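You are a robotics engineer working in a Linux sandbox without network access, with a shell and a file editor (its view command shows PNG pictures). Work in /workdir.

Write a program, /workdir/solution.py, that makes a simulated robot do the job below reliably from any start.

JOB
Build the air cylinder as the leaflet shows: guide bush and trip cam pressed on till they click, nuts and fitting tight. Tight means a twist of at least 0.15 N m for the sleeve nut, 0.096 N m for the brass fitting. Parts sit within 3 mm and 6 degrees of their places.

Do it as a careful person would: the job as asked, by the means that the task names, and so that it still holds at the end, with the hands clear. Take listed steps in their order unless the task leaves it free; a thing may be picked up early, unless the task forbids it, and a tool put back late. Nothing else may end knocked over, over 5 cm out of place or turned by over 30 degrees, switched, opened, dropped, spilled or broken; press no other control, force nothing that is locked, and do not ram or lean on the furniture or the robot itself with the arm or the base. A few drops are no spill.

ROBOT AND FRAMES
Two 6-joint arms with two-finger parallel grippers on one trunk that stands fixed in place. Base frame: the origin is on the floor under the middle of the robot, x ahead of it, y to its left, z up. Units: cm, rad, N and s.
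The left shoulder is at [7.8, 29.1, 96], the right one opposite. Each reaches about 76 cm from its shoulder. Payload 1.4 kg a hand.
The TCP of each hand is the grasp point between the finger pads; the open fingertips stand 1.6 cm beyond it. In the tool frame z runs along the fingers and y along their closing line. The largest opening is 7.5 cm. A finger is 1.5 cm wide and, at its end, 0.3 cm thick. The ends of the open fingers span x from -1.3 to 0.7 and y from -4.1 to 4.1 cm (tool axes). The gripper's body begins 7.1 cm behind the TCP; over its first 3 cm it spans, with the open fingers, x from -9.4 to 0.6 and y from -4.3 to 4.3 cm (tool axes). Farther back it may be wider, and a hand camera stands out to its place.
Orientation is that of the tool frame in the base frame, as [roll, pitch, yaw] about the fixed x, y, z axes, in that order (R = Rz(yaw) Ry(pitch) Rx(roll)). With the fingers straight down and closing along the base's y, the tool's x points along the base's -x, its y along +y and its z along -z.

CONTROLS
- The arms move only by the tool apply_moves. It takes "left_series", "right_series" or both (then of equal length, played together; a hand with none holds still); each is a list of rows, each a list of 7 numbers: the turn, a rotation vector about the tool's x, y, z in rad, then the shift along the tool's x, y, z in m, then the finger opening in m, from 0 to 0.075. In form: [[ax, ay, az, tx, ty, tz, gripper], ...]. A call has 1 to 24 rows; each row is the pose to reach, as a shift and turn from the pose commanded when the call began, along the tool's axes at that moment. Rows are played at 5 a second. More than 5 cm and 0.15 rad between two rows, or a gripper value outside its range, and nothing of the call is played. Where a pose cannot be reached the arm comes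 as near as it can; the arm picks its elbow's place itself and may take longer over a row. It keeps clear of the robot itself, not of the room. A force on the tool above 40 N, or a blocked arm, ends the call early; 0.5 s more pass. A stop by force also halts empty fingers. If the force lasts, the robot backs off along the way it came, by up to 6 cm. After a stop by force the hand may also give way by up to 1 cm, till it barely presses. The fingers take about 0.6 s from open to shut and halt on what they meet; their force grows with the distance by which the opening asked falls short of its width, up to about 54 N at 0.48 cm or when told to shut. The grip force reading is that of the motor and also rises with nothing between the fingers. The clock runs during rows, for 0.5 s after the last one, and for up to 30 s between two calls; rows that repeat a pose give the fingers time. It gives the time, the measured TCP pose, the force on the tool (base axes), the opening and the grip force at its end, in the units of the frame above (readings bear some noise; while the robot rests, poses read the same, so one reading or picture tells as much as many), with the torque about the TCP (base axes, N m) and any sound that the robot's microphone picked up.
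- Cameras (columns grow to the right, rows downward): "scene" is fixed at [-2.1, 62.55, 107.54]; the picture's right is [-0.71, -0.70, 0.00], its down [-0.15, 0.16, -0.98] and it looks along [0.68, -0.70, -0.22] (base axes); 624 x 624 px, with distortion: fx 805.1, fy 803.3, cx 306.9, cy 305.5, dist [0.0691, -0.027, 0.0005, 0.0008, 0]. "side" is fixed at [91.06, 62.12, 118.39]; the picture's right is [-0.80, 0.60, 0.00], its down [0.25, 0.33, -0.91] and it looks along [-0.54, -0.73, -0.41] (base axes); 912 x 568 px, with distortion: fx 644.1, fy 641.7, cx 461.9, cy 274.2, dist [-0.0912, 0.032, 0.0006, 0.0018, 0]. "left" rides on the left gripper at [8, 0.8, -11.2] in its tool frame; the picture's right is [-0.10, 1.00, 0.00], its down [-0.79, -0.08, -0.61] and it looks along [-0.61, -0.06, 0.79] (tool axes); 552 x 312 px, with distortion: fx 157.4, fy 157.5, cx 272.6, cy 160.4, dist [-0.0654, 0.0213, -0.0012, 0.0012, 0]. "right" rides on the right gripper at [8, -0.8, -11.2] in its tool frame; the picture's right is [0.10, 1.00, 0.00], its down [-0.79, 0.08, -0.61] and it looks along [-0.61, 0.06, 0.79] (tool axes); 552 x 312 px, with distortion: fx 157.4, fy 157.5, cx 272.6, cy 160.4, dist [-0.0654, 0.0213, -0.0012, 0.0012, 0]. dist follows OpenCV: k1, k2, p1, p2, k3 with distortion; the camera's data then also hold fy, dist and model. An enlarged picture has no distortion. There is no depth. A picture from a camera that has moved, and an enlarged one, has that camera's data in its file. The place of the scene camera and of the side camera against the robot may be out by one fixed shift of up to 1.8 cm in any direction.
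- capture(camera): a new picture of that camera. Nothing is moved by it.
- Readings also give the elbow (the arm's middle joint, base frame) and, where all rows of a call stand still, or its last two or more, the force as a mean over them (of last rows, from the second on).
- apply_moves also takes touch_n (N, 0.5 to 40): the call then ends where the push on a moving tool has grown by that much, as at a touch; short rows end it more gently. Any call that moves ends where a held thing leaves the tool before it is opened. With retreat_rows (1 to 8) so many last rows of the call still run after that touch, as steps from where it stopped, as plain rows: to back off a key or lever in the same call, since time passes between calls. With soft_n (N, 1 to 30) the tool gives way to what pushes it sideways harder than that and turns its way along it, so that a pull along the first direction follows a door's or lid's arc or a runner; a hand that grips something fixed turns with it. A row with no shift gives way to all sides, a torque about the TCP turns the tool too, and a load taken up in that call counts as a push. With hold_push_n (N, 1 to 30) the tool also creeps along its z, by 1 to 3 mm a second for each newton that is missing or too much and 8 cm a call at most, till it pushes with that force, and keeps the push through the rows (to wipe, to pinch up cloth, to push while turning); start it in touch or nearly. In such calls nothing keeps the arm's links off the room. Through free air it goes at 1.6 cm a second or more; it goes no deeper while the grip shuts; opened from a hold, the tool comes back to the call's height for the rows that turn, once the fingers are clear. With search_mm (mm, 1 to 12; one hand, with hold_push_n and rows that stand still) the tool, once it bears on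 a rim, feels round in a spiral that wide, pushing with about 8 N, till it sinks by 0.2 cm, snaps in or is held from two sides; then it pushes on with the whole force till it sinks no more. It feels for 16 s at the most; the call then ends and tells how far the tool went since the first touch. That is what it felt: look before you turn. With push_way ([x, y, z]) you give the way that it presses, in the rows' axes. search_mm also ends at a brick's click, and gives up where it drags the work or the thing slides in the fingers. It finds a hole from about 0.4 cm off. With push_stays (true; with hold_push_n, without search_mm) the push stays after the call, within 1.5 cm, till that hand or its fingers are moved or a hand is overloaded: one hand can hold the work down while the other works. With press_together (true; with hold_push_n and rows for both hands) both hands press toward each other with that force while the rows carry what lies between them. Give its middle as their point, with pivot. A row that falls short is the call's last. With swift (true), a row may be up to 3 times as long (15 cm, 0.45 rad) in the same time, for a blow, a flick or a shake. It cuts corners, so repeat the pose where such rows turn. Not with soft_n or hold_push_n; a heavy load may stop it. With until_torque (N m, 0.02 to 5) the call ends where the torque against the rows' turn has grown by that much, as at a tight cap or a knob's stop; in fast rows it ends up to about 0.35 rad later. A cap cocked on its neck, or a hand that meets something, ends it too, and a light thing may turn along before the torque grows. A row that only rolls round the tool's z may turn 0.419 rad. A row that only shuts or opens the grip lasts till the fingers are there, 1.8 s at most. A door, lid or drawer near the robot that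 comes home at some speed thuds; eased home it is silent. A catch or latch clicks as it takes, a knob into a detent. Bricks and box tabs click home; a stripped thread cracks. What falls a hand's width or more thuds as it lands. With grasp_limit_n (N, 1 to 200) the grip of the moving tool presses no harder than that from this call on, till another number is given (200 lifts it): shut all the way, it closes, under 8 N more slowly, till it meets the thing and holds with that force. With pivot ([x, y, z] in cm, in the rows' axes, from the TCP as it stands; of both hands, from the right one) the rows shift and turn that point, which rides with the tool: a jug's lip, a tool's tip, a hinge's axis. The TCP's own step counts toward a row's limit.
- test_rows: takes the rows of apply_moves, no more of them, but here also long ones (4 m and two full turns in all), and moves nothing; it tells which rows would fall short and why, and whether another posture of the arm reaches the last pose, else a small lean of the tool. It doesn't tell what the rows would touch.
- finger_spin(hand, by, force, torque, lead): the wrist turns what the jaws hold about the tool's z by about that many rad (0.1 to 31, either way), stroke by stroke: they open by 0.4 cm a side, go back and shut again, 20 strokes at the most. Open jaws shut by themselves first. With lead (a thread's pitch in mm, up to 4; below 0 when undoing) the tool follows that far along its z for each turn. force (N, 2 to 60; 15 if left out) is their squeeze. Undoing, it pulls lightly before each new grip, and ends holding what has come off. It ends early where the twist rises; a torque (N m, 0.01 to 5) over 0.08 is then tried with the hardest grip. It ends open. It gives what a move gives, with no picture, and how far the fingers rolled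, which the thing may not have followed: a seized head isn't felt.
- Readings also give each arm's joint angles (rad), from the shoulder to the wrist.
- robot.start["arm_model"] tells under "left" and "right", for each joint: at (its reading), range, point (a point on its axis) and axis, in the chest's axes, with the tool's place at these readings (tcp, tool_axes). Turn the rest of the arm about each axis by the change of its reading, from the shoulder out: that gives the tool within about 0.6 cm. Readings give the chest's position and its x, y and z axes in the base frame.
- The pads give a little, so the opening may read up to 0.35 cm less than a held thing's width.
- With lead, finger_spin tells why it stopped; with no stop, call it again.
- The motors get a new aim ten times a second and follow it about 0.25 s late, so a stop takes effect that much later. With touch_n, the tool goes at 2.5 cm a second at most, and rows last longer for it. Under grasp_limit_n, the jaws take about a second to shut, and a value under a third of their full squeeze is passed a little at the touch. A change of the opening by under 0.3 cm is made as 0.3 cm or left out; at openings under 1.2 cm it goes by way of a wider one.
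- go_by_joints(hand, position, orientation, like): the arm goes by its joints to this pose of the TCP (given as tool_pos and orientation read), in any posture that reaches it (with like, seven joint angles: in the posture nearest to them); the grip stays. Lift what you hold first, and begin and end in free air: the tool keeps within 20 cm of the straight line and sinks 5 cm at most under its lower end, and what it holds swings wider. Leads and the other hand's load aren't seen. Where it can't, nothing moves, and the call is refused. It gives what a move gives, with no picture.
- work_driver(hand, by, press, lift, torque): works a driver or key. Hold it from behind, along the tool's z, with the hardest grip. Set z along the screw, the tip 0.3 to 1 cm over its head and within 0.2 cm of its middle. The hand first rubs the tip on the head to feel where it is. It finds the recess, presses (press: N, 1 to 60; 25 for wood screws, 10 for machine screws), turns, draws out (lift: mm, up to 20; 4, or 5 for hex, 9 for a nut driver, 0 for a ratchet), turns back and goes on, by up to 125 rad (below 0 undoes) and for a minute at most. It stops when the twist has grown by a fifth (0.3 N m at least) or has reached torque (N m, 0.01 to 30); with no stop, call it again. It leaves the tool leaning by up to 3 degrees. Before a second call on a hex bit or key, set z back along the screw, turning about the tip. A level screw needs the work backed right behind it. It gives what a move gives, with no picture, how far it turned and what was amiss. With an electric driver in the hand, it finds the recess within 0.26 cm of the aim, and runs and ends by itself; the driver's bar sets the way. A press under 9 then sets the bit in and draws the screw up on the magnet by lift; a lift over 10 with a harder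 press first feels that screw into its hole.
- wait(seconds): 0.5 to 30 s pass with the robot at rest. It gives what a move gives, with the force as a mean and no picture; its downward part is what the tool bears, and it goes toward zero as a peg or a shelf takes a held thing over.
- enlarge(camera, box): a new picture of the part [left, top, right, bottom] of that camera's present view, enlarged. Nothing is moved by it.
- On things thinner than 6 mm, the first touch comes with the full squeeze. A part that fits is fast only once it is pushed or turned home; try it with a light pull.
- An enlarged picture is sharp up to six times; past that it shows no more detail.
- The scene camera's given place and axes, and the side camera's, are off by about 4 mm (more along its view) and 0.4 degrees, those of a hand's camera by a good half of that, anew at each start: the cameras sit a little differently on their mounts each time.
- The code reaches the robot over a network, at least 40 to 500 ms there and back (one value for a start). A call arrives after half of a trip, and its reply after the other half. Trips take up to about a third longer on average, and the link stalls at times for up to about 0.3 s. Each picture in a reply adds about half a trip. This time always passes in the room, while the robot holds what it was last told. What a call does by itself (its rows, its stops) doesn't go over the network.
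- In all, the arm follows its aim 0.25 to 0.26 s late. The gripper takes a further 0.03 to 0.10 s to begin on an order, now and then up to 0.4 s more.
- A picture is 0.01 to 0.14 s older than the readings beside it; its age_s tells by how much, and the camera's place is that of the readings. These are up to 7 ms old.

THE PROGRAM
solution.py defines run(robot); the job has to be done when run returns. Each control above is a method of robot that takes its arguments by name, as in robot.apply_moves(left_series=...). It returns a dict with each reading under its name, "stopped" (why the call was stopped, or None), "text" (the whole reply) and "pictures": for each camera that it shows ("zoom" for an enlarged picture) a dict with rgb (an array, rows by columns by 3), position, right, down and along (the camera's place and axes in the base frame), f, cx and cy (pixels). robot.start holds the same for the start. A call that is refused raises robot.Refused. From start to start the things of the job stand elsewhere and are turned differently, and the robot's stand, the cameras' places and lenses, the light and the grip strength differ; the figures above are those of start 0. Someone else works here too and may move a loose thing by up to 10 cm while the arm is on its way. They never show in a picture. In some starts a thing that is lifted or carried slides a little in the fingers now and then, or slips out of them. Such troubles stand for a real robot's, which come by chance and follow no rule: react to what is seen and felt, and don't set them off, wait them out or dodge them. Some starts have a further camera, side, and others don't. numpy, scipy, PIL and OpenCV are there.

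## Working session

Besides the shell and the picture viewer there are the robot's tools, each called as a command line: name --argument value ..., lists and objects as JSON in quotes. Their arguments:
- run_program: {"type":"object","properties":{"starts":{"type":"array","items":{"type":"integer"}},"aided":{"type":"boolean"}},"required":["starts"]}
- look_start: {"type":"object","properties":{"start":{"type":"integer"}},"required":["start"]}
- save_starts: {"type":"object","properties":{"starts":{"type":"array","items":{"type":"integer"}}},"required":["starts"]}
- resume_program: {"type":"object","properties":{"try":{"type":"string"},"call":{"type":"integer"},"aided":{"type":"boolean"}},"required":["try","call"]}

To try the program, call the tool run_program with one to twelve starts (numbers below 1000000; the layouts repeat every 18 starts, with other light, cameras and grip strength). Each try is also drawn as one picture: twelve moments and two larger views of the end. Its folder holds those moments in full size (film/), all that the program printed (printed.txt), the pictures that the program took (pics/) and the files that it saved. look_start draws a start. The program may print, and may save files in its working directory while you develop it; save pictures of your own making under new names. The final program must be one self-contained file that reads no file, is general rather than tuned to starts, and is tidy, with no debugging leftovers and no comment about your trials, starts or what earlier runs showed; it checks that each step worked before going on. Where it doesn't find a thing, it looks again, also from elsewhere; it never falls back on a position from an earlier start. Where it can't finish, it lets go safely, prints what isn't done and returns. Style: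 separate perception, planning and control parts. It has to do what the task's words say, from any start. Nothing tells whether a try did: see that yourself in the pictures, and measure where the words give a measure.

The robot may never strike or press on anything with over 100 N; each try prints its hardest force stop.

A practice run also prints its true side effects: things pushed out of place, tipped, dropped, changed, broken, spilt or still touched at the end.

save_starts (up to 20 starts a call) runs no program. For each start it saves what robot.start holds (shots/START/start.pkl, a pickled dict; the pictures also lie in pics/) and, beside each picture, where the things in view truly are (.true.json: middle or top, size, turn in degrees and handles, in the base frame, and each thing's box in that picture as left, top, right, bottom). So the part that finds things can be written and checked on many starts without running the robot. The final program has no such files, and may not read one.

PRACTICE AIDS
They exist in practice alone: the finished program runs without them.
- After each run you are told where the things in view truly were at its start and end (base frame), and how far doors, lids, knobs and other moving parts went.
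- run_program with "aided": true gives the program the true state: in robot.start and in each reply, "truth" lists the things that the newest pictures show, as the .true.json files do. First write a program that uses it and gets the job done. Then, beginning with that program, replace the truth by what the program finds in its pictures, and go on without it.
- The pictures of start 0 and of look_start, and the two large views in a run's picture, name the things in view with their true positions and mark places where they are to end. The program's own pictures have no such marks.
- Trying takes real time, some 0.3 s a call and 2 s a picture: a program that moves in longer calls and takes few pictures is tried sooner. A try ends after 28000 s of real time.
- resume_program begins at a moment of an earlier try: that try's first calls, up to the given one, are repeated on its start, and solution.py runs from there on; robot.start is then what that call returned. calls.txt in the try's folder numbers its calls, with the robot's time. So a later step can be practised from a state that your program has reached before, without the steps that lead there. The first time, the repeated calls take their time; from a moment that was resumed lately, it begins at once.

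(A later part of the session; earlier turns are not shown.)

```bash
cd /workdir; cat src/50_kinematics.py src/55_paths.py src/58_viewpoints.py
```

```text
# =============================================================================================
# Planning: the arms' kinematics
# =============================================================================================

class Chain:
    """Nominal kinematics of one arm in the base frame.

    Its six angles are azimuth, shoulder, elbow, wrist pitch, wrist yaw and roll; the last two are
    zero when the tool lies in the arm's plane with its x toward the robot.
    """

    def __init__(self, model, chest):
        foot, shoulder, _, elbow, wrist, on_yaw, on_roll = np.array(model["point"], float)
        at, axes = np.array(model["at"], float), np.array(model["axis"], float)
        radial = unit((shoulder - foot) * [1, 1, 0])
        self.base = chest + [foot[0], foot[1], shoulder[2]]
        self.offset = (shoulder - foot) @ radial
        self.upper, self.fore = norm(elbow - shoulder), norm(wrist - elbow)
        self.crank = at[1] + at[3] - np.arctan2((wrist - elbow) @ radial, (wrist - elbow)[2])
        hub = on_roll + axes[6] * ((on_yaw - on_roll) @ axes[6])
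        self.neck = norm(hub - wrist)
        self.tcp = np.array(model["tool_axes"], float) @ (np.array(model["tcp"], float) - hub)
        limits = np.array(model["range"], float)[[0, 1, 3, 4, 5, 6]]
        limits[0] = sorted(limits[0] * np.sign(axes[0][2]))
        limits[4] -= limits[4].mean()
        limits[2, 0] = self.crank + 0.3
        self.low, self.high = limits.T

    def links(self, angles):
        """A point on each joint's axis, these axes, and the tool's pose."""
        radial, lateral = heading(angles[0]), heading(angles[0] + np.pi / 2)
        leans = np.cumsum(angles[1:4]) - [0, self.crank, 0]
        ways = np.outer(np.sin(leans), radial) + np.outer(np.cos(leans), Z_AXIS)
        shoulder = self.base + self.offset * radial
        elbow, wrist, hub = shoulder + np.cumsum(ways * [[self.upper], [self.fore], [self.neck]], 0)
        inward = cross(lateral, ways[2])
        axes = np.array([inward, lateral, ways[2]]).T @ rotation(X_AXIS * angles[4]) @ rotation(Z_AXIS * angles[5])
        return (np.array([self.base, shoulder, elbow, wrist, hub, hub]),
                np.array([Z_AXIS, lateral, lateral, lateral, inward, axes[:, 2]]), frame(hub + axes @ self.tcp, axes))

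    def pose(self, angles):
        return self.links(angles)[2]

    def angles(self, poses):
        """The angles for one or many tool poses, whatever the limits; beyond reach the elbow's is negative."""
        x, y, z = poses[..., :3, 0], poses[..., :3, 1], poses[..., :3, 2]
        hub = poses[..., :3, 3] - poses[..., :3, :3] @ self.tcp - self.base
        azimuth = np.arctan2(hub[..., 1], hub[..., 0])
        cos, sin = np.cos(azimuth), np.sin(azimuth)
        pitch = np.arctan2(z[..., 0] * cos + z[..., 1] * sin, z[..., 2]) % (2 * np.pi)
        yaw = np.arcsin(np.clip(z[..., 0] * sin - z[..., 1] * cos, -1, 1))
        inward = np.stack([np.cos(pitch) * cos, np.cos(pitch) * sin, -np.sin(pitch)], -1)
        roll = np.arctan2(-(y * inward).sum(-1), (x * inward).sum(-1))
        out = np.hypot(hub[..., 0], hub[..., 1]) - self.offset - self.neck * np.sin(pitch)
        up = hub[..., 2] - self.neck * np.cos(pitch)
        cosine = (out * out + up * up - self.upper ** 2 - self.fore ** 2) / (2 * self.upper * self.fore)
        bend = np.arccos(np.clip(cosine, -1, 1))
        shoulder = np.arctan2(out, up) - np.arctan2(self.fore * np.sin(bend), self.upper + self.fore * np.cos(bend))
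        elbow = bend + self.crank
        return np.stack([azimuth, shoulder, np.where(cosine < 1, elbow, -cosine), pitch - shoulder - elbow, yaw, roll], -1)

    def leeway(self, angles):
        """How far the angles are from their limits."""
        return np.minimum(angles - self.low, self.high - angles).min(-1)


class Kinematics:
    """Where an arm's tool truly is in the kit frame, learnt from what the hand's camera sees.

    The errors are: an offset and a sag under the hand's weight for each joint, a shift and turn of
    the arm's base, and a shift and turn of the tool. What the last sighting leaves unexplained is
    kept as a local correction that fades with the distance from that posture.
    """

    SPREADS = np.r_[0.02, 0.02, 0.02, 0.07, 0.05, 0.04, 0, 2e-4, 2e-4, 1e-3, 1e-3, 1e-3,
                    2.5, 2.5, 1.5, 0.006, 0.012, 0.012, 0.1, 0.1, 0.1, 0.003, 0.003, 0.003]
    SLACK = np.diag(np.r_[[0.05] * 3, [0.002] * 3] ** 2)
    HAND_CENTRE, FADE = (-3.5, 0, -12), 0.6

    def __init__(self, chain, kit_origin):
        self.chain, self.kit_origin = chain, kit_origin
        self.errors, self.covariance = np.zeros(24), np.diag(self.SPREADS ** 2)
        self.sightings = []
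        self.local_angles, self.local_error = np.zeros(6), np.zeros(6)
        self._apply_errors()

    def _apply_errors(self):
        base = self.chain.base
        self.base = moved(frame(base - self.kit_origin), self.errors[12:18]) @ frame(-base)
        self.tool = moved(np.eye(4), self.errors[18:])

    def _levers(self, angles):
        points, axes, pose = self.chain.links(angles)
        arms = transform(pose, self.HAND_CENTRE) - points
        return axes[:, 1] * arms[:, 0] - axes[:, 0] * arms[:, 1]

    def _bias(self, angles):
        return self.errors[:6] + self.errors[6:12] * self._levers(angles)

    def _local(self, angles):
        return self.local_error * np.exp(-np.sum((angles - self.local_angles) ** 2) / self.FADE ** 2)

    def links(self, angles):
        """As Chain.links, for read angles, in the kit frame."""
        points, axes, pose = self.chain.links(angles + self._bias(angles))
        return transform(self.base, points), axes @ self.base[:3, :3].T, self.base @ pose @ self.tool

    def pose(self, angles):
        return moved(self.links(angles)[2], self._local(angles))

    def rough_angles(self, poses):
        return self.chain.angles(inverse(self.base) @ poses @ inverse(self.tool)) - self.errors[:6]

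    def angles(self, pose):
        """The angles to be read when the tool is truly at a pose."""
        angles = self.rough_angles(pose)
        for _ in range(2):
            angles = self.rough_angles(moved(pose, -self._local(angles))) + self.errors[:6] - self._bias(angles)
        return angles

    def leeway(self, angles):
        return np.minimum(self.chain.leeway(angles), self.chain.leeway(angles + self.errors[:6]) + 0.02)

    def _jacobian(self, angles):
        points, axes, pose = self.links(angles)
        joints = np.c_[np.cross(axes, pose[:3, 3] - points), axes].T
        base = np.eye(6)
        base[:3, 3:] = -cross_matrix(pose[:3, 3] - points[0])
        return pose, np.c_[joints, joints * self._levers(angles), base, np.kron(np.eye(2), pose[:3, :3])]

    def uncertainty(self, angles):
        jacobian = self._jacobian(angles)[1]
        return jacobian @ self.covariance @ jacobian.T + self.SLACK

    def learn(self, angles, pose, covariance):
        """Takes in that the tool was seen at a pose while the joints read these angles."""
        others = [seen for seen in self.sightings if np.abs(seen[0] - angles).max() > 0.08]
        self.sightings = others[-50:] + [(angles, pose, np.linalg.inv(covariance + self.SLACK))]
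        for _ in range(3 if len(self.sightings) < 4 else 1):
            information, pull = np.eye(24), -self.errors / np.maximum(self.SPREADS, 1e-9)
            for seen_angles, seen_pose, weight in self.sightings:
                expected, jacobian = self._jacobian(seen_angles)
                jacobian, miss = jacobian * self.SPREADS, difference(seen_pose, expected)
                weight = weight / max(1.0, np.sqrt(miss @ weight @ miss / 50)) if len(self.sightings) > 5 else weight
                information += jacobian.T @ weight @ jacobian
                pull += jacobian.T @ weight @ miss
            self.errors = self.errors + self.SPREADS * np.linalg.solve(information, pull)
            self.covariance = np.linalg.inv(information) * np.outer(self.SPREADS, self.SPREADS)
            self._apply_errors()
        self.local_angles, self.local_error = angles, difference(pose, self.links(angles)[2])


def tool_axes(azimuth, tilt):
    """Tool orientation with a level closing line, whose fingers lean by tilt from straight down toward azimuth."""
    return rotation(Z_AXIS * azimuth) @ rotation(Y_AXIS * (np.pi - tilt))


# =============================================================================================
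# Planning: clearance and paths
# =============================================================================================

class Obstacles:
    """Bodies, given as (shape, pose), that a moving arm has to keep clear of."""

    def __init__(self, bodies):
        self.planes, boxes = [], []
        for shape, pose in bodies:
            for hull in shape.hulls:
                normals, corners = hull.normals @ pose[:3, :3].T, transform(pose, hull.corners)
                self.planes.append(np.c_[normals, hull.offsets - normals @ pose[:3, 3]].astype(np.float32))
                boxes.append((corners.min(0), corners.max(0)))
        self.low, self.high = np.array(boxes).transpose(1, 0, 2)

    def clearance(self, clouds, enough=2.0, hopeless=0.0):
        """The least gap to clouds of balls, each given as (4 x n centres, radius), up to enough."""
        for centres, radius in clouds:
            gaps = np.maximum(self.low - centres[:3].max(1), centres[:3].min(1) - self.high).max(1) - radius
            for index in np.argsort(gaps):
                if gaps[index] >= enough or enough < hopeless:
                    break
                enough = min(enough, float((self.planes[index] @ centres).max(0).min()) - radius)
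        return enough


class ArmBody:
    """The room that one arm takes up."""

    FINGER_CLOUDS = {side: [(cloud([p for p in finger.skin(0.3) if p[2] > -2.4]), 0.0),
                            (cloud([p for p in finger.skin(0.75) if p[2] < -2.2]), 0.2)]
                     for side, finger in FINGERS.items()}
    PALM_CLOUD = (cloud([p for p in PALM.skin(0.75) if p[2] > -10.9]), 0.2)
    MOTOR_CLOUD = (cloud([(-4.4, 0, z) for z in (-11, -13, -15, -17)]), 3.1)

    def __init__(self, kinematics, camera_offset):
        self.kinematics, self.camera_arm = kinematics, camera_arm_shape(camera_offset)
        self.palm_clouds = [self.PALM_CLOUD, (cloud(self.camera_arm.skin(0.75)), 0.35), self.MOTOR_CLOUD]

    def hand_clouds(self, pose, opening):
        fingers = [placed(pose @ frame((0, side * opening / 2, 0)), clouds) for side, clouds in self.FINGER_CLOUDS.items()]
        return [*itertools.chain(*zip(*fingers)), *placed(pose, self.palm_clouds)]

    @staticmethod
    def limbs(points, axes):
        """Start, end and radius of the upper arm, the forearm, the neck and the wrist's motor."""
        return [(points[1], points[2], 4.2), (points[2], points[3], 3.6), (points[3], points[4] - 4 * axes[4], 3.6),
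                (points[4] - 3 * axes[4], points[4] - 6.2 * axes[4], 3.6)]

    def clouds(self, angles, opening, load=(), pose=None):
        """The moving part of the arm; load holds clouds in the tool frame."""
        points, axes, rough_pose = self.kinematics.links(angles)
        pose = rough_pose if pose is None else pose
        limbs = np.vstack([np.linspace(start, end, int(norm(end - start) / 3) + 2)
                           for start, end, _ in self.limbs(points, axes)[1:]])
        return [*self.hand_clouds(pose, opening), *placed(pose, load), (cloud(limbs), 3.8)]

    def hand_bodies(self, pose, opening):
        return [*finger_bodies(pose, opening), (PALM, pose), (self.camera_arm, pose)]

    def limb_bodies(self, angles):
        shape = Shape()
        for limb in self.limbs(*self.kinematics.links(angles)[:2]):
            shape.add_limb(*limb)
        return [(shape, np.eye(4))]


class PathFinder:
    """Finds a way through joint space that keeps well clear, but for where it starts and ends."""

    LEVERS, MARGIN = np.array([55, 55, 45, 26, 19, 14]), 2.5

    def __init__(self, clearance, low, high, start, goal):
        self.clearance, self.low, self.high, self.ends = clearance, low, high, np.array([start, goal])
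        self.end_gaps = np.array([clearance(start), clearance(goal)])
        self.random, self.caution = np.random.default_rng(0), 1.0

    def length(self, a, b):
        return np.linalg.norm((b - a) * self.LEVERS, axis=-1)

    def margin(self, angles):
        least = np.minimum(self.end_gaps - 0.05, 0.8 * self.caution * self.end_gaps)
        return min(self.caution * self.MARGIN, *(least + 0.08 * self.caution * self.length(self.ends, angles)))

    def reach(self, a, b):
        """The share of the straight way from a to b that is free."""
        length, done, share = self.length(a, b) + 1e-6, 0.0, 0.0
        while True:
            angles = a + (b - a) * share
            gap, margin = self.clearance(angles), self.margin(angles)
            if gap < margin:
                return done
            if share == 1:
                return 1.0
            done, share = share, min(1.0, share + max(0.6, gap - 0.6 * margin) / length)

    def path(self):
        """Corners of the way, or None."""
        for self.caution in (1.0, 0.6, 0.35):
            corners = self._explore(*self.ends)
            if corners is not None:
                return self._shorten(corners)
        return None

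    def _explore(self, start, goal):
        if self.reach(start, goal) == 1:
            return [start, goal]
        trees = [[[start]], [[goal]]]
        for attempt in range(200):
            spread = min(0.25 + 0.01 * attempt, 1.0)
            aim = start + (goal - start) * self.random.uniform() + self.random.normal(size=6) * spread
            aim, ends = np.clip(aim - [0, 0.25, 0, 0, 0, 0], self.low, self.high), [None, None]
            for index in (attempt % 2, 1 - attempt % 2):
                branch = trees[index][int(np.argmin(self.length(np.array([b[-1] for b in trees[index]]), aim)))]
                share = self.reach(branch[-1], aim)
                aim = branch[-1] + (aim - branch[-1]) * share
                ends[index] = branch + [aim]
                if share > 0:
                    trees[index].append(ends[index])
            if share == 1:
                return ends[0] + ends[1][-2::-1]
        return None

    def _shorten(self, corners):
        for _ in range(3):
            points = [corners[0]] + [p for a, b in zip(corners, corners[1:]) for p in ((a + b) / 2, b)]
            corners, index = [points[-1]], len(points) - 1
            while index > 0:
                index = next(i for i in range(index) if i == index - 1 or self.reach(points[i], points[index]) == 1)
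                corners.append(points[index])
        return corners[::-1]


def leeway_cost(leeway):
    """Grows as a posture nears the joints' limits, and is endless at them."""
    return np.where(leeway > 0.05, 4 * np.maximum(0.25 - leeway, 0), np.inf)


def viewpoint(body, mount, target, distance, direction_cost, obstacles, occluders):
    """A free posture from which a hand's camera sees the target past its fingers, or None.

    direction_cost rates the directions from the camera to the target.
    """
    axes = np.array([tool_axes(azimuth, tilt) for azimuth in np.radians(np.arange(0, 360, 15))
                     for tilt in (-0.3, 0, 0.2, 0.4, 0.6, 0.9)])
    rays = unit([(x, y, 1) for x, y in ((0, -0.25), (0, -0.6), (-0.7, -0.6), (0.7, -0.6), (-0.7, -0.2), (0.7, -0.2))])
    stretches = np.array([0.85, 1.0, 1.2, 1.5])
    which, ray, stretch = np.indices((len(axes), len(rays), len(stretches))).reshape(3, -1)
    directions = np.einsum("nij,nj->ni", axes[which], rays[ray] @ mount[:3, :3].T)
    eyes = target - directions * distance * stretches[stretch, None]
    poses = np.tile(np.eye(4), (len(which), 1, 1))
    poses[:, :3, :3], poses[:, :3, 3] = axes[which], eyes - axes[which] @ mount[:3, 3]
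    angles = body.kinematics.rough_angles(poses)
    costs = (direction_cost(directions) + np.abs(np.log(stretches[stretch])) + 0.15 * np.abs(rays[ray, 0])
             + leeway_cost(body.kinematics.leeway(angles) - 0.03))
    for index in np.argsort(costs)[:np.isfinite(costs).sum()][:400]:
        if (obstacles.clearance(body.clouds(angles[index], FULL_OPENING), 3.1, 3.0) > 3.0
                and not hidden_by(occluders, target[None], eyes[index], -0.3)[0]):
            return angles[index]
    return None


def parking_angles(body, eyes, area):
    """A posture away from the work that hides little of the area from these places."""
    outward = np.sign(body.kinematics.chain.base[1])

    def cost(angles):
        bodies = body.hand_bodies(body.kinematics.pose(angles), FULL_OPENING) + body.limb_bodies(angles)
        return sum(hidden_by(bodies, area, eye).mean() for eye in eyes) + 0.05 * (abs(angles[0]) - angles[1])

    return min((np.array([outward * azimuth, shoulder, elbow, 1.2, 0, 0]) for azimuth in (0.2, 0.7, 1.3)
                for shoulder, elbow in ((-0.5, 1.9), (-0.8, 1.7), (-0.4, 1.1))), key=cost)
```

```bash
cd /workdir; cat src/60_grasps.py src/62_turning.py
```

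```text
# =============================================================================================
# Planning: grips, and the way of a part from where it lies to its place
# =============================================================================================

PAD = Hull(np.array([(x, y, z) for z, back, front, _, _ in FINGER_SECTIONS[:2] for x in (back, front) for y in (-9, 9)]))
PAD_POINTS = ((-0.05, 0, 1.15), (-0.35, 0, 0.7))
FINGER_CORNERS = np.array([(x, side * outer, z) for z, back, front, _, outer in FINGER_SECTIONS
                           for x in (back, front) for side in (-1, 1)])
PALM_CORNERS = Hull(np.vstack([hull.corners for shape in (PALM, camera_arm_shape(0.8), camera_arm_shape(-0.8))
                               for hull in shape.hulls])).corners


@functools.cache
def grips_of(kind):
    """Poses of the tool in a part's frame, up to a spin about its axis, and how poorly each holds it."""
    low, high = kind.band
    line, needed = np.outer(np.linspace(low, high, 60), Z_AXIS), min(high - low, 1.2)
    levels = [level for index, level in enumerate(np.arange(high + 0.25, low - 0.3, -0.25))
              if min(high - level, level - low) < 0.8 or index % 5 == 0]
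    part, poses, costs = Obstacles([(kind.shape, np.eye(4))]), [], []
    for lean, level, pad in itertools.product(kind.leans, levels, PAD_POINTS):
        axes = tool_axes(0, lean)
        pose = frame(Z_AXIS * level - axes @ pad, axes)
        contact = (PAD.distance(transform(inverse(pose), line)) < -0.08).mean() * (high - low)
        if contact > min(0.5, 0.7 * needed) and part.clearance(placed(pose, [ArmBody.PALM_CLOUD]), 0.6) > 0.5:
            poses.append(pose)
            costs.append(1.5 * max(0, 1 - contact / needed) + 0.15 * (pad[2] > 1))
    if FLAT in kind.rests and kind.height < FULL_OPENING - 1.2:
        for side, pad in itertools.product((-1, 1), PAD_POINTS):
            end_to_end = rotation(X_AXIS * side * np.pi / 2)
            poses.append(frame(-end_to_end @ pad, end_to_end))
            costs.append(1.0)
    return np.array(poses), np.array(costs)


def grip_width(kind, grips):
    """How wide a part is between the fingers, for one or many poses of the tool in its frame."""
    return np.where(np.abs(grips[..., 2, 1]) > 0.7, kind.height, kind.width)


def levelled(kind, pose):
    """The same pose of a round part, spun so that its y axis is level."""
    if not kind.round:
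        return pose
    axis = pose[:3, 2]
    tilt, azimuth = np.arccos(np.clip(axis[2], -1, 1)), np.arctan2(axis[1], axis[0])
    return frame(pose[:3, 3], rotation(Z_AXIS * azimuth) @ rotation(Y_AXIS * tilt))


class Hold:
    """How an arm holds a part at a station: the tool's pose, the opening with which the hand comes and
    goes, and how far it rises straight up from there."""

    def __init__(self, station, arm, tool, opening, rise, cost):
        self.station, self.arm, self.tool = station, arm, tool
        self.opening, self.rise, self.cost = opening, rise, cost
        self.width = station.width_for(tool)

    @property
    def top(self):
        return shifted(self.tool, Z_AXIS * self.rise)


def dislike(arm, tools):
    """The cost of tool poses that are much like those in which an arm has failed before."""
    costs = np.zeros(tools.shape[:-2])
    for pose in arm.shunned:
        near = np.linalg.norm(tools[..., :3, 3] - pose[:3, 3], axis=-1) < 3
        costs += near * 4 * np.maximum((tools[..., :3, :3] * pose[:3, :3]).sum((-1, -2)) - 2.6, 0)
    return costs


def is_free(arm, tool, opening, room, gap, leeway=0.06):
    """Whether an arm reaches a pose of the tool and keeps a gap to the room there."""
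    angles = arm.kinematics.rough_angles(tool)
    return (arm.kinematics.leeway(angles) > leeway
            and room.clearance(arm.body.clouds(angles, opening, pose=tool), gap + 0.1, gap) > gap)


class Station:
    """A pose in which a part is taken up or let go, with the holds that the arms have on it there.

    place is the Place that the pose leads to, if any.
    """

    FLOOR_GAP, LEAST_GAP, FREE_GAP = 0.17, 0.12, 1.5

    def __init__(self, kind, pose, arms, room, grips, least_rise=2.5, cost=0.0, place=None):
        self.kind, self.pose, self.arms, self.room = kind, pose, arms, room
        self.least_rise, self.place, self.part = least_rise, place, Obstacles([(kind.shape, pose)])
        spins = np.array([frame(axes=rotation(Z_AXIS * spin)) for spin in kind.spins])
        self.tools, self.holds = pose @ spins[None] @ grips[:, None], {}
        self.guesses = np.full((len(arms), *self.tools.shape[:2]), np.inf)
        free = self.tools[..., 2, 2] < 0.3
        tools, halves = self.tools[free], (grip_width(kind, grips)[:, None] * free)[free, None, None] / 2 + 0.5
        fingers = FINGER_CORNERS + halves * np.sign(FINGER_CORNERS) * Y_AXIS
        gaps = []
        for corners, gap in ((fingers, self.FLOOR_GAP), (PALM_CORNERS, 0.7)):
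            corners = tools[:, None, :3, 3] + corners @ tools[:, :3, :3].transpose(0, 2, 1)
            gaps.append((corners[..., 2] - floor_under(corners)).min(1) - gap)
        free[free] = np.minimum(*gaps) > 0
        tools = self.tools[free]
        for guesses, arm in zip(self.guesses, arms):
            leeway = np.min([arm.kinematics.leeway(arm.kinematics.rough_angles(frame(Z_AXIS * rise) @ tools))
                             for rise in (0, least_rise + 0.5)], 0)
            guesses[free] = cost + leeway_cost(leeway - 0.02) + 0.3 * (1 + tools[:, 2, 2]) + dislike(arm, tools)
        self.costs = self.guesses.min(2)

    def hold(self, arm_index, grip):
        """The best hold of one arm with one grip, or None. costs is exact for it from then on."""
        if (arm_index, grip) not in self.holds:
            guesses, best = self.guesses[arm_index, grip], None
            for spin in np.argsort(guesses):
                if guesses[spin] >= (best.cost - 0.1 if best else np.inf):
                    break
                hold = self.examine(self.arms[arm_index], self.tools[grip, spin], guesses[spin])
                best = hold if hold and (not best or hold.cost < best.cost) else best
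            self.holds[arm_index, grip], self.costs[arm_index, grip] = best, best.cost if best else np.inf
        return self.holds[arm_index, grip]

    def width_for(self, tool):
        return float(grip_width(self.kind, inverse(self.pose) @ tool))

    def examine(self, arm, tool, cost):
        width = self.width_for(tool)
        gap = self.room.clearance(arm.body.hand_clouds(tool, width), 0.7, self.LEAST_GAP)
        for play, penalty in ((0.7, 0), (0.35, 0.4)) if gap > self.LEAST_GAP else ():
            opening = min(width + 2 * play, FULL_OPENING)
            way = self.way_up(arm, tool, opening)
            if way:
                rise, least, last = way
                return Hold(self, arm, tool, opening, rise,
                            cost + penalty + 2.5 * (0.7 - min(gap, least)) + 1.5 * max(0, self.FREE_GAP - last))
        return None

    def way_up(self, arm, tool, opening):
        """How far the hand rises till it is free, the least gap on the way and the gap at its end; or None."""
        least, way = 0.7, None
        for rise in sorted({0, 1.2, 2.5, *(self.least_rise + np.array([0, 1.5, 3, 5, 7.5, 10, 13]))}):
            pose = shifted(tool, Z_AXIS * rise)
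            angles = arm.kinematics.rough_angles(pose)
            if arm.kinematics.leeway(angles) < 0.06:
                break
            clouds = arm.body.clouds(angles, opening, pose=pose)
            gap, past_part = (body.clearance(clouds, self.FREE_GAP + 0.1, self.LEAST_GAP) for body in (self.room, self.part))
            if min(gap, past_part) < self.LEAST_GAP:
                break
            least = min(least, gap)
            if rise >= self.least_rise:
                load = placed(shifted(self.pose, Z_AXIS * rise), self.kind.clouds)
                last = min(gap, past_part + 0.4, self.room.clearance(load, self.FREE_GAP))
                way = (rise, least, last) if not way or last > way[2] + 0.1 else way
                if last >= self.FREE_GAP:
                    break
        return way


def cheapest_holds(stations, grip_costs):
    """The cheapest holds with one arm and one grip at all of the stations, and their cost."""
    best = np.inf, None
    while True:
        totals = sum(station.costs for station in stations) + grip_costs
        choice = np.unravel_index(totals.argmin(), totals.shape)
        if totals[choice] >= best[0] - 0.15:
            return best
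        if all(station.hold(*choice) for station in stations[::-1]):
            holds = [station.hold(*choice) for station in stations]
            best = min(best, (sum(hold.cost for hold in holds) + grip_costs[choice[1]], holds), key=lambda pair: pair[0])


class Carriage:
    """Plans how a part gets to its place, if need be by setting it down and taking it anew."""

    REGRIP_COST, GRAZE = 3.0, 0.22

    def __init__(self, place, arms, bodies):
        self.place, self.kind, self.arms, self.room = place, place.kind, arms, Obstacles(bodies)

    def goals(self, arms, grips):
        drops = [drop for drop in (0, 0.3, 0.6, 0.9, 1.5, 2.2, 2.9, 3.6) if drop <= self.place.drop]
        return [Station(self.kind, shifted(self.place.rest, Z_AXIS * drop), arms, self.room, grips,
                        max(2.5, self.place.depth + 1.5 - drop), 0.8 * drop, self.place) for drop in drops]

    def free_spots(self, count):
        """Places on the mat, well apart, with the most room round them."""
        spots = grid(np.arange(MAT_X[0] + 4, MAT_X[1] - 3, 1.5), np.arange(MAT_Y[0] + 4, MAT_Y[1] - 3, 1.5))
        columns = [cloud([spot + Z_AXIS * z for z in (0.6, 4, 8)]) for spot in spots]
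        room, chosen = np.array([self.room.clearance([(column, 0)], 7.0) for column in columns]), []
        while len(chosen) < count and room.max() > min(self.kind.radius, 4.0) + 1.2:
            chosen.append(spots[room.argmax()])
            room[np.linalg.norm(spots - chosen[-1], axis=1) < 9] = 0
        return chosen

    def rests(self, arms, grips):
        stations = []
        for spot, rest in itertools.product(self.free_spots(6), self.kind.rests):
            lying = 0 < rest < np.pi
            for azimuth in self.kind.SPINS[::2] if lying else [0] if self.kind.round else self.kind.SPINS[:6:2]:
                pose = frame(spot, rotation(Z_AXIS * azimuth) @ rotation(Y_AXIS * rest))
                pose = shifted(pose, -Z_AXIS * height_over_floor(self.kind, pose))
                corners = transform(pose, self.kind.corners)
                footing = np.linalg.norm(corners[corners[:, 2] < 0.05] - spot, axis=1).max()
                if not floor_under(corners).any() and self.room.clearance(placed(pose, self.kind.clouds), 1.1) > 1:
                    cost = 0.1 if lying else max(0.0, 0.3 * self.kind.height / footing - 0.7)
                    lift = Z_AXIS * self.GRAZE * (self.kind is WASHER)
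                    stations.append(Station(self.kind, shifted(pose, lift), arms, self.room, grips, cost=cost))
        if self.kind is RING:
            stations.append(Station(RING, RING.standing(0, PORT[1] + 0.2, PORT_TOP), arms, self.room, grips))
        return stations

    def first_move(self, pose):
        """The holds with which to take the part from a pose and to set it down, or None.

        Where there is no other way, the first is planned as if the part lay a little higher, so that
        the fingertips will graze what it lies on.
        """
        grips, grip_costs = grips_of(self.kind)
        flips, goals = [np.eye(4), FLIP][:1 + self.kind.reversible], self.goals(self.arms, grips)
        for lift in (0, self.GRAZE):
            starts = [Station(self.kind, shifted(levelled(self.kind, pose @ flip), Z_AXIS * lift), self.arms,
                              self.room, grips) for flip in flips]
            cost, holds = self.search(starts, [], goals, grip_costs)
            if cost > self.REGRIP_COST + 1.5:
                cost, holds = self.search(starts, self.rests(self.arms, grips), goals, grip_costs)
            if holds:
                note("PLAN", self.kind.name, "%.1f" % cost, *map(describe, holds))
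                return holds
        return None

    def from_hand(self, arm, to_place=True):
        """The hold with which to set down what an arm holds: in its place if it can be, else on the mat; or None."""
        grips = inverse(arm.held_pose)[None]
        for stations in (self.goals, self.rests)[not to_place:]:
            holds = list(filter(None, (station.hold(0, 0) for station in stations([arm], grips))))
            if holds:
                return min(holds, key=lambda hold: hold.cost)
        return None

    def search(self, starts, rests, goals, grip_costs):
        """Shortest way through the stations; a step is examined only once it lies on the best way."""
        stations, steps = starts + rests + goals, {}
        first_rest, first_goal = len(starts), len(starts + rests)
        lengths = np.full((len(stations),) * 2, np.inf)
        while True:
            costs = np.array([station.costs for station in stations])
            for a in range(first_rest if steps else first_goal):
                lengths[a, first_rest:] = (costs[a] + costs[first_rest:] + grip_costs).min((1, 2))
            lengths[:first_goal, first_goal:] = (costs[:first_goal, None] + costs[first_goal:] + grip_costs).min((2, 3))
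            for step, (cost, _) in steps.items():
                lengths[step] = cost
            totals, before, _ = dijkstra(lengths + self.REGRIP_COST, indices=range(first_rest),
                                         return_predecessors=True, min_only=True)
            way = [first_goal + int(totals[first_goal:].argmin())]
            if totals[way[0]] > 4 * self.REGRIP_COST + 15:
                return np.inf, None
            while before[way[0]] >= 0:
                way.insert(0, before[way[0]])
            unknown = [step for step in zip(way, way[1:]) if step not in steps]
            if not unknown:
                trace_way(self, [steps[step][1] for step in zip(way, way[1:])])
                return totals[way[-1]] - self.REGRIP_COST, steps[way[0], way[1]][1]
            a, b = unknown[0] if unknown[0][0] < first_rest else unknown[-1]
            steps[a, b] = cheapest_holds([stations[a], stations[b]], grip_costs)


# =============================================================================================
# Planning: pressing and screwing
# =============================================================================================

def firm_grips(kind):
    grips, costs = grips_of(kind)
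    return grips[costs < 0.45], costs[costs < 0.45]


def pressing_hold(place, arms, bodies):
    """The hold with which to press a part home from where it rests, or None."""
    grips, grip_costs = firm_grips(place.kind)
    holds = cheapest_holds([Station(place.kind, place.rest, arms, Obstacles(bodies), grips)], grip_costs)[1]
    return holds and holds[0]


def longest_run(flags):
    """The indices of the longest run of true flags round a circle."""
    order = (np.arange(len(flags)) + np.argmin(flags)) % len(flags)
    return max((list(run) for flag, run in itertools.groupby(order, key=flags.__getitem__) if flag), key=len, default=[])


class Stroke:
    """A way to screw a part on: the hold to come and go by, the opening between the grips, and the
    angles about the part's axis, from the hold, at which the tool starts and ends."""

    PLAY, GAP = 0.45, 0.2

    def __init__(self, hold, start, end):
        self.hold, self.start, self.end = hold, start, end
        self.opening = hold.width + 2 * self.PLAY


def best_stroke(place, height, arms, bodies):
    """The longest stroke with a firm grip on a part that stands up to a height above its place, or None."""
    kind, room, (grips, grip_costs) = place.kind, Obstacles(bodies), firm_grips(place.kind)
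    seat = Station(kind, place.pose, arms, room, grips, least_rise=height - 0.5)
    entry = Station(kind, shifted(place.pose, Z_AXIS * height), arms, room, grips[:1])
    opening, step, reached = kind.width + 2 * Stroke.PLAY, kind.spins[1], np.isfinite(seat.guesses)
    weights = np.array([1 / (1 + grip_costs + 0.5 * dislike(arm, seat.tools).max(1)) for arm in arms])

    def widened(hold, angle, way):
        for _ in range(3):
            tool = turned(hold.tool, rotation(Z_AXIS * (angle + way * step / 4)), place.pose[:3, 3])
            if all(is_free(hold.arm, shifted(tool, -Z_AXIS * sink), opening, room, Stroke.GAP) for sink in (0, height)):
                angle += way * step / 4
        return angle

    best, best_worth, hopes = None, 0.0, reached.sum(2) * weights
    for choice in zip(*np.unravel_index(np.argsort(-hopes, axis=None), hopes.shape)):
        if hopes[choice] <= best_worth * 1.05:
            break
        arm, tools = arms[choice[0]], seat.tools[choice[1]]
        run = longest_run([flag and is_free(arm, tool, opening, room, Stroke.GAP)
                           for flag, tool in zip(reached[choice], tools)])
        if len(run) > 1 and len(run) * weights[choice] > best_worth:
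            for index in np.argsort(np.abs(np.arange(len(run)) - len(run) / 2)):
                hold = entry.examine(arm, shifted(tools[run[index]], Z_AXIS * height), 0)
                if hold:
                    best, best_worth = (hold, (len(run) - 1 - index) * step, -index * step), len(run) * weights[choice]
                    break
    return best and Stroke(best[0], widened(best[0], best[1], 1), widened(best[0], best[2], -1))
```

```bash
cd /workdir; cat src/70_arm.py src/75_eyes.py src/80_survey.py src/85_handling.py src/90_job.py
```

```text
# =============================================================================================
# Control: the arms
# =============================================================================================

class Setback(Exception):
    """A step did not go as planned."""


class Arm:
    """Moves one arm, and knows from its readings where it is."""

    ROWS_PER_CALL = 22

    def __init__(self, rig, side, kit_origin):
        start = rig.robot.start
        self.rig, self.side = rig, side
        self.chain = Chain(start["arm_model"][side], np.array(start["chest position"], float))
        self.kinematics = Kinematics(self.chain, kit_origin)
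        self.command, self.asked_opening, self.trim = self.read_pose, FULL_OPENING, np.zeros(6)
        self.mount = inverse(self.read_pose) @ camera_pose(start["pictures"][side])
        self.body = ArmBody(self.kinematics, np.copysign(0.8, self.chain.base[1]))
        self.held, self.held_pose = None, np.eye(4)

    def reading(self, name):
        return self.rig.readings[f"{self.side}_{name}"]

    @property
    def read_pose(self):
        return frame(self.reading("tool_pos"), Rotation.from_euler("xyz", self.reading("orientation")).as_matrix())

    @property
    def angles(self):
        return self.chain.angles(self.read_pose)

    @property
    def pose(self):
        return self.kinematics.pose(self.angles)

    @property
    def opening(self):
        return self.reading("grip_width")

    @property
    def load(self):
        return placed(self.held_pose, self.held.kind.clouds) if self.held else []

    def bodies(self):
        return self.body.hand_bodies(self.pose, self.opening) + self.body.limb_bodies(self.angles)

    def play(self, commands, openings=None, **options):
        """Plays commanded poses of the base frame. Tells whether all were played."""
        openings = [self.asked_opening] * len(commands) if openings is None else openings
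        for first in range(0, len(commands), self.ROWS_PER_CALL):
            batch = list(zip(commands, openings))[first:first + self.ROWS_PER_CALL]
            steps = [(inverse(self.command) @ command, opening) for command, opening in batch]
            rows = [[*rotation_vector(step[:3, :3]), *step[:3, 3] / 100, opening / 100] for step, opening in steps]
            reply = self.rig.call("apply_moves", **{f"{self.side}_series": np.array(rows).tolist()}, **options)
            self.command, self.asked_opening = batch[-1]
            fell_short = bool(reply["stopped"]) or any("out of reach" in key for key in reply)
            if fell_short or "hold_push_n" in options:
                self.command, self.trim = self.read_pose, np.zeros(6)
            if fell_short:
                return False
        return True

    def command_for(self, pose):
        angles = self.kinematics.angles(pose)
        if self.chain.leeway(angles) < -0.05:
            raise Setback(f"the {self.side} arm cannot reach there")
        return self.chain.pose(angles + self.trim)

    def sweep(self, corners, **options):
        """Goes through the corners of a way in joint space, easing in and out of each leg."""
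        commands = []
        for a, b in zip(corners, corners[1:]):
            poses = [self.chain.pose(angles) for angles in np.linspace(a, b, 9)]
            steps = np.array([difference(p, q) for p, q in zip(poses, poses[1:])])
            rows = 8 * max(np.linalg.norm(steps[:, :3], axis=1).max() / 4.0,
                           np.linalg.norm(steps[:, 3:], axis=1).max() / 0.135, np.abs(b - a).max() / 8 / 0.2)
            speeds = np.minimum(1, 0.45 * np.minimum(np.arange(1, rows + 3), np.arange(1, rows + 3)[::-1]))
            shares = np.cumsum(speeds) / speeds.sum() if rows > 0.4 else [1.0]
            commands += [self.chain.pose(a + (b - a) * share) for share in shares]
        return self.play(commands, **options)

    def travel(self, goal_angles, obstacles):
        """Takes the arm through free air to a posture."""
        load, width = self.load, self.opening
        corners = PathFinder(lambda angles: obstacles.clearance(self.body.clouds(angles, width, load), 5.0, -1.0),
                             self.chain.low + 0.06, self.chain.high - 0.06, self.angles, goal_angles).path()
        if corners is None:
            raise Setback(f"no free way for the {self.side} arm")
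        self.trim = np.zeros(6)
        if not self.sweep([self.chain.angles(self.command), *corners[1:]]):
            raise Setback(f"the {self.side} arm was stopped on its way")
        lag = difference(self.read_pose, self.command)
        note("travel", self.side, len(corners), "q", self.angles, "lag", lag)
        if norm(lag[:3]) > 0.3 or norm(lag[3:]) > 0.015:
            self.command = self.read_pose

    def line_to(self, goal, step):
        return line_of_poses(self.command, self.command_for(goal), step, 0.1)

    def glide(self, goal, step=1.0, **options):
        """Takes the tool in a straight line to a pose of the kit frame."""
        return self.play(self.line_to(goal, step), **options)

    def settle(self, goal, tolerance, point=(0, 0, 0)):
        """Trims the command till a point of the tool frame is within tolerance (along x, y and z) of
        where it is with the tool at the goal. Each try comes from above, so that the joints' friction
        acts as it will on the way down."""
        trace = []
        for gain in (0.8, 0.6, 0.6, 0.5, 0.5):
            miss = transform(goal, point) - transform(self.pose, point)
            trace.append((miss * 10).round(1).tolist())
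            if norm(miss / tolerance) < 1:
                break
            self.trim += self.kinematics.angles(shifted(goal, gain * miss)) - self.kinematics.angles(goal)
            if not self.play([self.command_for(shifted(goal, Z_AXIS * rise)) for rise in (0.5, 0.5, 0.25, 0)]):
                break
        note("settle", self.side, trace)

    def set_opening(self, opening, **options):
        if abs(opening - self.asked_opening) > 0.05:
            self.play([self.command], [min(opening, FULL_OPENING)], **options)


class Rig:
    """The robot with its two arms, and its latest readings."""

    def __init__(self, robot, kit_origin):
        self.robot, self.readings = robot, dict(robot.start)
        self.arms = [Arm(self, side, kit_origin) for side in ("left", "right")]

    def call(self, control, **arguments):
        reply = getattr(self.robot, control)(**arguments)
        self.readings.update(reply)
        trace_call(self, control, arguments, reply)
        return reply

    def other(self, arm):
        return self.arms[1 - self.arms.index(arm)]


# =============================================================================================
# Control: taking pictures
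# =============================================================================================

def box_around(view, points):
    """The smallest sharp enlargement of a view that holds the points."""
    pixels = view.project(points)
    low, high = pixels.min(0), pixels.max(0)
    half = view.size * np.clip(((high - low) / view.size).max(), 1 / 6, 1) / 2
    middle = np.clip((low + high) / 2, half, view.size - half)
    return np.r_[middle - half, middle + half]


def tiles(view, points, zoom, most):
    """A few enlargements that together hold most of the points that a view shows."""
    pixels = view.project(points[~hidden_by(view.blockers, points, view.eye)])
    pixels, half = pixels[view.shows(pixels)], view.size / zoom / 2
    middles, boxes = np.clip(pixels, half, view.size - half), []
    while len(boxes) < most and len(pixels) > 0.04 * len(points):
        holds = (np.abs(pixels - middles[:, None]) < 0.94 * half).all(2)
        best = int(np.argmax(holds.sum(1)))
        boxes.append(np.r_[middles[best] - half, middles[best] + half])
        pixels = pixels[~holds[best]]
    return boxes


class Eyes:
    """Takes pictures and gives them as views posed in the kit frame."""

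    GOOD_SHARE = 0.42

    def __init__(self, rig, scene):
        self.rig, self.scene, self.fixed = rig, scene, {}

    def capture(self, camera):
        return self.rig.call("capture", camera=camera)["pictures"][camera]

    def enlarged_picture(self, camera, box):
        return self.rig.call("enlarge", camera=camera, box=[int(round(edge)) for edge in box])["pictures"]["zoom"]

    def enlarge(self, view, box):
        return View(view.camera, self.enlarged_picture(view.camera, box), view.pose, view.blockers)

    def robot_bodies(self):
        return [body for arm in self.rig.arms for body in arm.bodies()]

    def calibrate_mount(self, arm):
        """Finds how the hand's camera sits against the fingers."""
        layout, pictures, openings = View(arm.side, self.rig.robot.start["pictures"][arm.side], arm.mount), [], []
        for opening in (FULL_OPENING, 5.0, 2.0):
            arm.set_opening(opening)
            half = arm.opening / 2 + 1.2
            box = box_around(layout, [(0, side * half, z) for side in (-1, 1) for z in (-2, 2.6)])
            pictures.append(self.enlarged_picture(arm.side, box))
            openings.append(arm.opening)
        arm.mount = fit_mount(pictures, openings, arm.mount).pose

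    def find_pose(self, views, information, doubt, **bodies):
        """Fits the camera of views; where it may be far off, from several first guesses."""
        guess = views[0].pose
        if doubt > 1.6:
            fits = []
            for shift in ((0, 0, 0), (2, 0, 0), (-2, 0, 0), (0, 2, 0), (0, -2, 0)):
                views[0].pose = shifted(guess, shift)
                aimed = aim_at_mat(views[0], 0.12) if bodies.get("carried") else views[0].pose
                fits.append(fit_camera(views[:1], aimed, information, narrowing(2.0, 0.15), **bodies))
                if sum(fit.share > max(0.55, fits[-1].share - 0.02) for fit in fits) > 1:
                    break
            guess, doubt = max(fits, key=lambda fit: fit.share).pose, 0.4
        return fit_camera(views, guess, information, narrowing(doubt, 0.07), **bodies)

    def from_hand(self, arm, choose_boxes):
        """Views of a hand's camera: the whole picture first, then the enlargements that
        choose_boxes(view) asks for. The arm's kinematics learn from them."""
        picture = self.capture(arm.side)
        angles, camera = arm.angles, arm.pose @ arm.mount
        own = finger_bodies(np.eye(4), arm.opening) + [(PALM, np.eye(4))]
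        load = [(arm.held.kind.shape, arm.held_pose)] if arm.held else []
        others = self.rig.other(arm).bodies()
        wide = View(arm.side, picture, camera, others + [(shape, arm.pose @ place) for shape, place in own])
        views = [wide] + [self.enlarge(wide, box) for box in choose_boxes(wide)]

        lever = np.eye(6)
        lever[:3, 3:] = -cross_matrix(camera[:3, 3] - arm.pose[:3, 3])
        covariance = lever @ arm.kinematics.uncertainty(angles) @ lever.T
        doubt = 2.5 * Fit(camera, covariance, 0, 0).spread_at(camera[:3, 3] * [1, 1, 0] + 10 * camera[:3, 2] * [1, 1, 0])
        wide.blockers = others
        fit = self.find_pose(views, np.linalg.inv(covariance), doubt, **self.scene.landmarks_and_occluders(),
                             carried=[(shape, inverse(arm.mount) @ place) for shape, place in own + load])
        note("hand", arm.side, "doubt %.2f share %.2f found %d" % (doubt, fit.share, fit.found), difference(fit.pose, camera))
        if fit.share > self.GOOD_SHARE and fit.found > 40:
            back = np.linalg.inv(lever)
            arm.kinematics.learn(angles, fit.pose @ inverse(arm.mount), back @ fit.covariance @ back.T)
        tool = arm.kinematics.pose(angles)
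        for view in views:
            view.pose, view.blockers = tool @ arm.mount, others + [(shape, tool @ place) for shape, place in own]
        return views

    def calibrate_fixed(self, camera, kit_origin, area):
        """Finds the pose of a fixed camera and gives its views of the area; none where it fails."""
        picture = self.capture(camera)
        wide = View(camera, picture, shifted(camera_pose(picture), -kit_origin), self.robot_bodies())
        views = [wide] + [self.enlarge(wide, box) for box in tiles(wide, area, 2.2, 3)]
        fit = self.find_pose(views, stiffness(2.5, 0.01), 3.0)
        note("fixed", camera, "share %.2f found %d" % (fit.share, fit.found), difference(fit.pose, shifted(camera_pose(picture), -kit_origin)))
        if fit.share < self.GOOD_SHARE or fit.found < 150:
            return []
        for view in views:
            view.pose = fit.pose
        self.fixed[camera] = wide
        return views

    def from_fixed(self, points):
        """Enlarged views of points from those fixed cameras that see some of them."""
        views, blockers = [], self.robot_bodies()
        for wide in self.fixed.values():
            wide.blockers = blockers
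            if (wide.shows(wide.project(points)) & ~hidden_by(blockers, points, wide.eye)).mean() > 0.15:
                views.append(self.enlarge(wide, box_around(wide, points)))
        return views

    def on_part(self, arm, kind, pose, slack=0.8):
        """Views of a part, from an arm's hand and from the fixed cameras."""
        points = transform(pose, kind.corners + slack * unit(kind.corners))
        views = self.from_hand(arm, lambda wide: [box_around(wide, points)] if wide.shows(wide.project(points)).any() else [])
        return views + self.from_fixed(points)


# =============================================================================================
# Control: looking over the table
# =============================================================================================

class Surveyor:
    """Moves the hands' cameras over the table and keeps the scene up to date."""

    AREA = grid(np.arange(-24, 22, 2), np.arange(-34, 35, 2))
    LOW, HIGH = (-25.5, -33, -0.55), (32, 38, 13)
    OUTLOOKS = [((-12, 16, 0), (0.35, -0.1, -1)), ((0, 16, 0), (0.1, -0.6, -1)), ((6, 14, 0), (0.7, 0.1, -1))]
    SEARCH_ORDER = (RING, SPRING, CAP, CAM, FITTING, BUSH, NUT, BARREL, PISTON, WASHER)

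    def __init__(self, rig, eyes, scene, kit_origin):
        self.rig, self.eyes, self.scene, self.kit_origin = rig, eyes, scene, kit_origin
        pictures = rig.robot.start["pictures"]
        self.cameras = [camera for camera in pictures if camera not in ("left", "right")]
        places = [np.array(pictures[camera]["position"]) - kit_origin for camera in self.cameras]
        watched = np.vstack([self.AREA[::3], grid(range(-6, 7, 2), range(-6, 7, 2), 15)])
        self.parking = {arm: parking_angles(arm.body, places, watched) for arm in rig.arms}
        self.unknown = [(Shape().add_box((-25, 30), (-50, 60), (-1, 15)).add_box((18, 40), (-25, 25), (-1, 28)), np.eye(4)),
                        (Shape().add_box((-8, 17.5), (-45, 45), (78, 88)).add_box((-5, 5), (-5, 5), (80, 160)),
                         frame(-kit_origin))]

    def obstacles(self, arm):
        return Obstacles([*self.unknown, (MAT, np.eye(4)), (TABLE, np.eye(4)), *self.scene.bodies(),
                          *self.rig.other(arm).bodies()])

    def go(self, arm, angles):
        """Takes an arm to a posture, with the other one parked."""
        self.park(self.rig.other(arm))
        arm.travel(angles, self.obstacles(arm))

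    def park(self, arm):
        if np.abs(arm.angles - self.parking[arm]).max() > 0.15:
            arm.travel(self.parking[arm], self.obstacles(arm))

    def look_from(self, arm, target, distance, direction):
        """Takes a hand's camera to where it sees a point along about a direction. Tells whether it could."""
        self.park(self.rig.other(arm))
        angles = viewpoint(arm.body, arm.mount, np.array(target, float), distance,
                           lambda ways: 1.5 * np.linalg.norm(ways - unit(direction), axis=1), self.obstacles(arm), [])
        if angles is not None:
            self.go(arm, angles)
        return angles is not None

    def first_survey(self):
        views = []
        for arm in self.rig.arms:
            mirror = np.array([1, np.sign(arm.chain.base[1]), 1])
            for index, (target, direction) in enumerate(self.OUTLOOKS):
                if self.look_from(arm, target * mirror, 38, direction * mirror):
                    if index == 0:
                        self.eyes.calibrate_mount(arm)
                        arm.set_opening(FULL_OPENING)
                    views += self.eyes.from_hand(arm, lambda wide: tiles(wide, self.AREA, 3, 4))
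            self.park(arm)
        for camera in self.cameras:
            views += self.eyes.calibrate_fixed(camera, self.kit_origin, self.AREA)
        self.scene.room += find_room(views, self.kit_origin)
        self.unknown = []
        finder = PartFinder(views, self.LOW, self.HIGH, self.scene.room)
        for part in self.scene.loose(WASHER):
            finder.take(WASHER, part.pose)
        for kind in self.SEARCH_ORDER[:-1]:
            parts = self.scene.loose(kind)
            for part, pose in zip(parts, finder.find(kind, len(parts))):
                part.pose = pose
            note("find", kind.name, finder.log)


# =============================================================================================
# Control: taking parts up and setting them down
# =============================================================================================

def carried_along(kind, old, new, free_tilt=0.0):
    """The least rigid motion that takes a part from one pose to another; a tilt up to free_tilt is left."""
    turn = rotation_vector(swing(old[:3, 2], new[:3, 2]))
    matrix = rotation(turn * max(0.0, 1 - free_tilt / (norm(turn) + 1e-9))) if kind.round else new[:3, :3] @ old[:3, :3].T
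    return shifted(turned(np.eye(4), matrix, old[:3, 3]), new[:3, 3] - old[:3, 3])


class Handler:
    """Takes parts up, and sets them down under the cameras' guidance."""

    SEEN = 0.6

    def __init__(self, rig, eyes, scene, surveyor):
        self.rig, self.eyes, self.scene, self.surveyor = rig, eyes, scene, surveyor

    def see_lying(self, arm, part, pose, shift=0.15, turn=0.06):
        """Looks for a part that should lie at a pose, and notes where it is. Tells whether it was seen."""
        part.pose = pose
        views = self.eyes.on_part(arm, part.kind, pose)
        fit, merit = refit(part.kind, pose, views, self.scene.bodies(without=part), shift, turn)
        note("lying", part.kind.name, "merit %.2f n %d" % (merit, fit.expected), difference(fit.pose, pose), trace_truth(self, part.kind, fit.pose))
        part.pose = fit.pose
        return merit > self.SEEN

    def see_held(self, arm, shift=0.3, turn=0.1):
        """Finds how the part sits in the fingers."""
        kind = arm.held.kind
        views = self.eyes.on_part(arm, kind, arm.pose @ arm.held_pose)
        tool = arm.pose
        fit, merit = refit(kind, tool @ arm.held_pose, views, self.scene.bodies(), (shift, 0.1, shift),
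                           (0.03, turn, 0.03), tool[:3, :3])
        note("held", kind.name, "merit %.2f n %d" % (merit, fit.expected), difference(inverse(tool) @ fit.pose, arm.held_pose),
             "spread %.3f" % fit.spread_at(fit.pose[:3, 3]), trace_truth(self, kind, fit.pose))
        if merit > self.SEEN:
            arm.held_pose = inverse(tool) @ fit.pose
        return merit > self.SEEN

    def take(self, part, hold):
        """Takes a part up with a hold."""
        arm, kind, planned = hold.arm, part.kind, part.pose
        arm.set_opening(hold.opening)
        self.surveyor.go(arm, arm.kinematics.angles(hold.top))
        if not self.see_lying(arm, part, planned):
            raise Setback(f"the {kind.name} is not where it was seen")
        change = carried_along(kind, planned, part.pose)
        tool = change @ hold.tool
        if hold.rise > 3:
            arm.play(line_of_poses(arm.command, arm.command_for(shifted(tool, Z_AXIS * hold.rise)), 1, 0.1)
                     + line_of_poses(*(arm.command_for(shifted(tool, Z_AXIS * rise)) for rise in (hold.rise, 2)), 1.2, 0.1))
        arm.glide(shifted(tool, -Z_AXIS * 0.07), 0.5)
        arm.settle(tool, (0.12, 0.12, 0.09 if kind.height < 2 else 0.15))
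        held_pose = inverse(arm.pose) @ change @ hold.station.pose
        held_pose[1, 3] = 0
        rows = [arm.command] * 2 + arm.line_to(shifted(tool, Z_AXIS * hold.rise), 0.9)
        arm.play(rows, [0] * len(rows), grasp_limit_n=kind.squeeze)
        note("grip", kind.name, "width %.2f of %.2f" % (arm.opening, kind.width), "force", arm.reading("gripper_force"))
        arm.held, arm.held_pose, part.pose = part, held_pose, None

    def bring(self, hold, place=None):
        """Takes the held part to a hold, and leaves it in the fingers there."""
        arm, goal = hold.arm, hold.station.pose
        kind, tool = arm.held.kind, hold.tool
        self.surveyor.go(arm, arm.kinematics.angles(hold.top))
        entry = max(place.pose[2, 3] + place.depth - goal[2, 3] if place else 0, 0) + 0.3
        for look in range(2 if place and hold.rise - entry > 3 else 1):
            self.see_held(arm, *((0.1, 0.03) if look else ()))
            tool = carried_along(kind, tool @ arm.held_pose, goal, 0.04 / kind.height) @ tool
            foot, over = transform(arm.held_pose, -Z_AXIS * kind.height / 2), shifted(tool, Z_AXIS * entry)
            arm.play([arm.command_for(shifted(over, Z_AXIS * rise)) for rise in (0.5, 0.25, 0)] if look else arm.line_to(over, 0.7))
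        arm.settle(over, (0.06, 0.06, 0.25) if place else (0.3, 0.3, 0.2), foot)
        done = arm.glide(tool, 0.5, touch_n=15) if entry > 0.4 else arm.glide(tool)
        note("lowered", done, "miss", difference(arm.pose, tool), "force", arm.reading("wrist_force"))
        if done and place and goal[2, 3] > place.pose[2, 3] + place.depth - 0.1:
            arm.settle(tool, (0.06, 0.06, 0.25), foot)
        return tool

    def let_go(self, hold):
        """Opens the fingers and rises."""
        arm = hold.arm
        part, tool = arm.held, arm.pose
        part.pose, arm.held = tool @ arm.held_pose, None
        rows = [arm.command] * 2 + arm.line_to(shifted(tool, Z_AXIS * hold.rise), 0.9)
        arm.play(rows, [hold.opening] * len(rows))


# =============================================================================================
# The job
# =============================================================================================

class Job:
    """Builds the cylinder step by step."""

    def __init__(self, robot):
        pictures = robot.start["pictures"]
        kit_origin = find_kit([View(camera, picture, camera_pose(picture)) for camera, picture in pictures.items()])
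        self.rig, self.scene = Rig(robot, kit_origin), Scene()
        self.eyes = Eyes(self.rig, self.scene)
        self.surveyor = Surveyor(self.rig, self.eyes, self.scene, kit_origin)
        self.handler = Handler(self.rig, self.eyes, self.scene, self.surveyor)

    def fit_in(self, place):
        handler = self.handler
        part = next(part for part in self.scene.loose(place.kind) if part.pose is not None)
        for _ in range(5):
            cost, holds = Carriage(place, self.rig.arms, self.scene.bodies(without=part)).first_move(part.pose)
            note("PLAN", place.kind.name, "%.1f" % cost, *map(describe, holds or []))
            source, target = holds
            final = norm(target.station.pose[:2, 3] - place.pose[:2, 3]) < 0.01
            handler.take(part, source)
            handler.bring(target, place if final else None)
            if final and place.fastening:
                self.fasten(place, target)
            handler.let_go(target)
            seen = handler.see_lying(target.arm, part, place.pose if final else target.station.pose, 0.25, 0.1)
            if final:
                part.seated = True
                return

    def fasten(self, place, hold):
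        arm = hold.arm
        height = lambda: (arm.pose @ arm.held_pose)[2, 3] - place.kind.height / 2
        if place.fastening == "click":
            for force in (10, 20, 30):
                arm.play([arm.command] * 8, hold_push_n=force, push_way=(-arm.pose[2, :3]).tolist(), grasp_limit_n=50)
                note("pressed", force, "foot %.2f" % height(), arm.reading("wrist_force"), self.rig.readings["text"][-300:].replace("\n", " | "))
            self.handler.see_held(arm)
```

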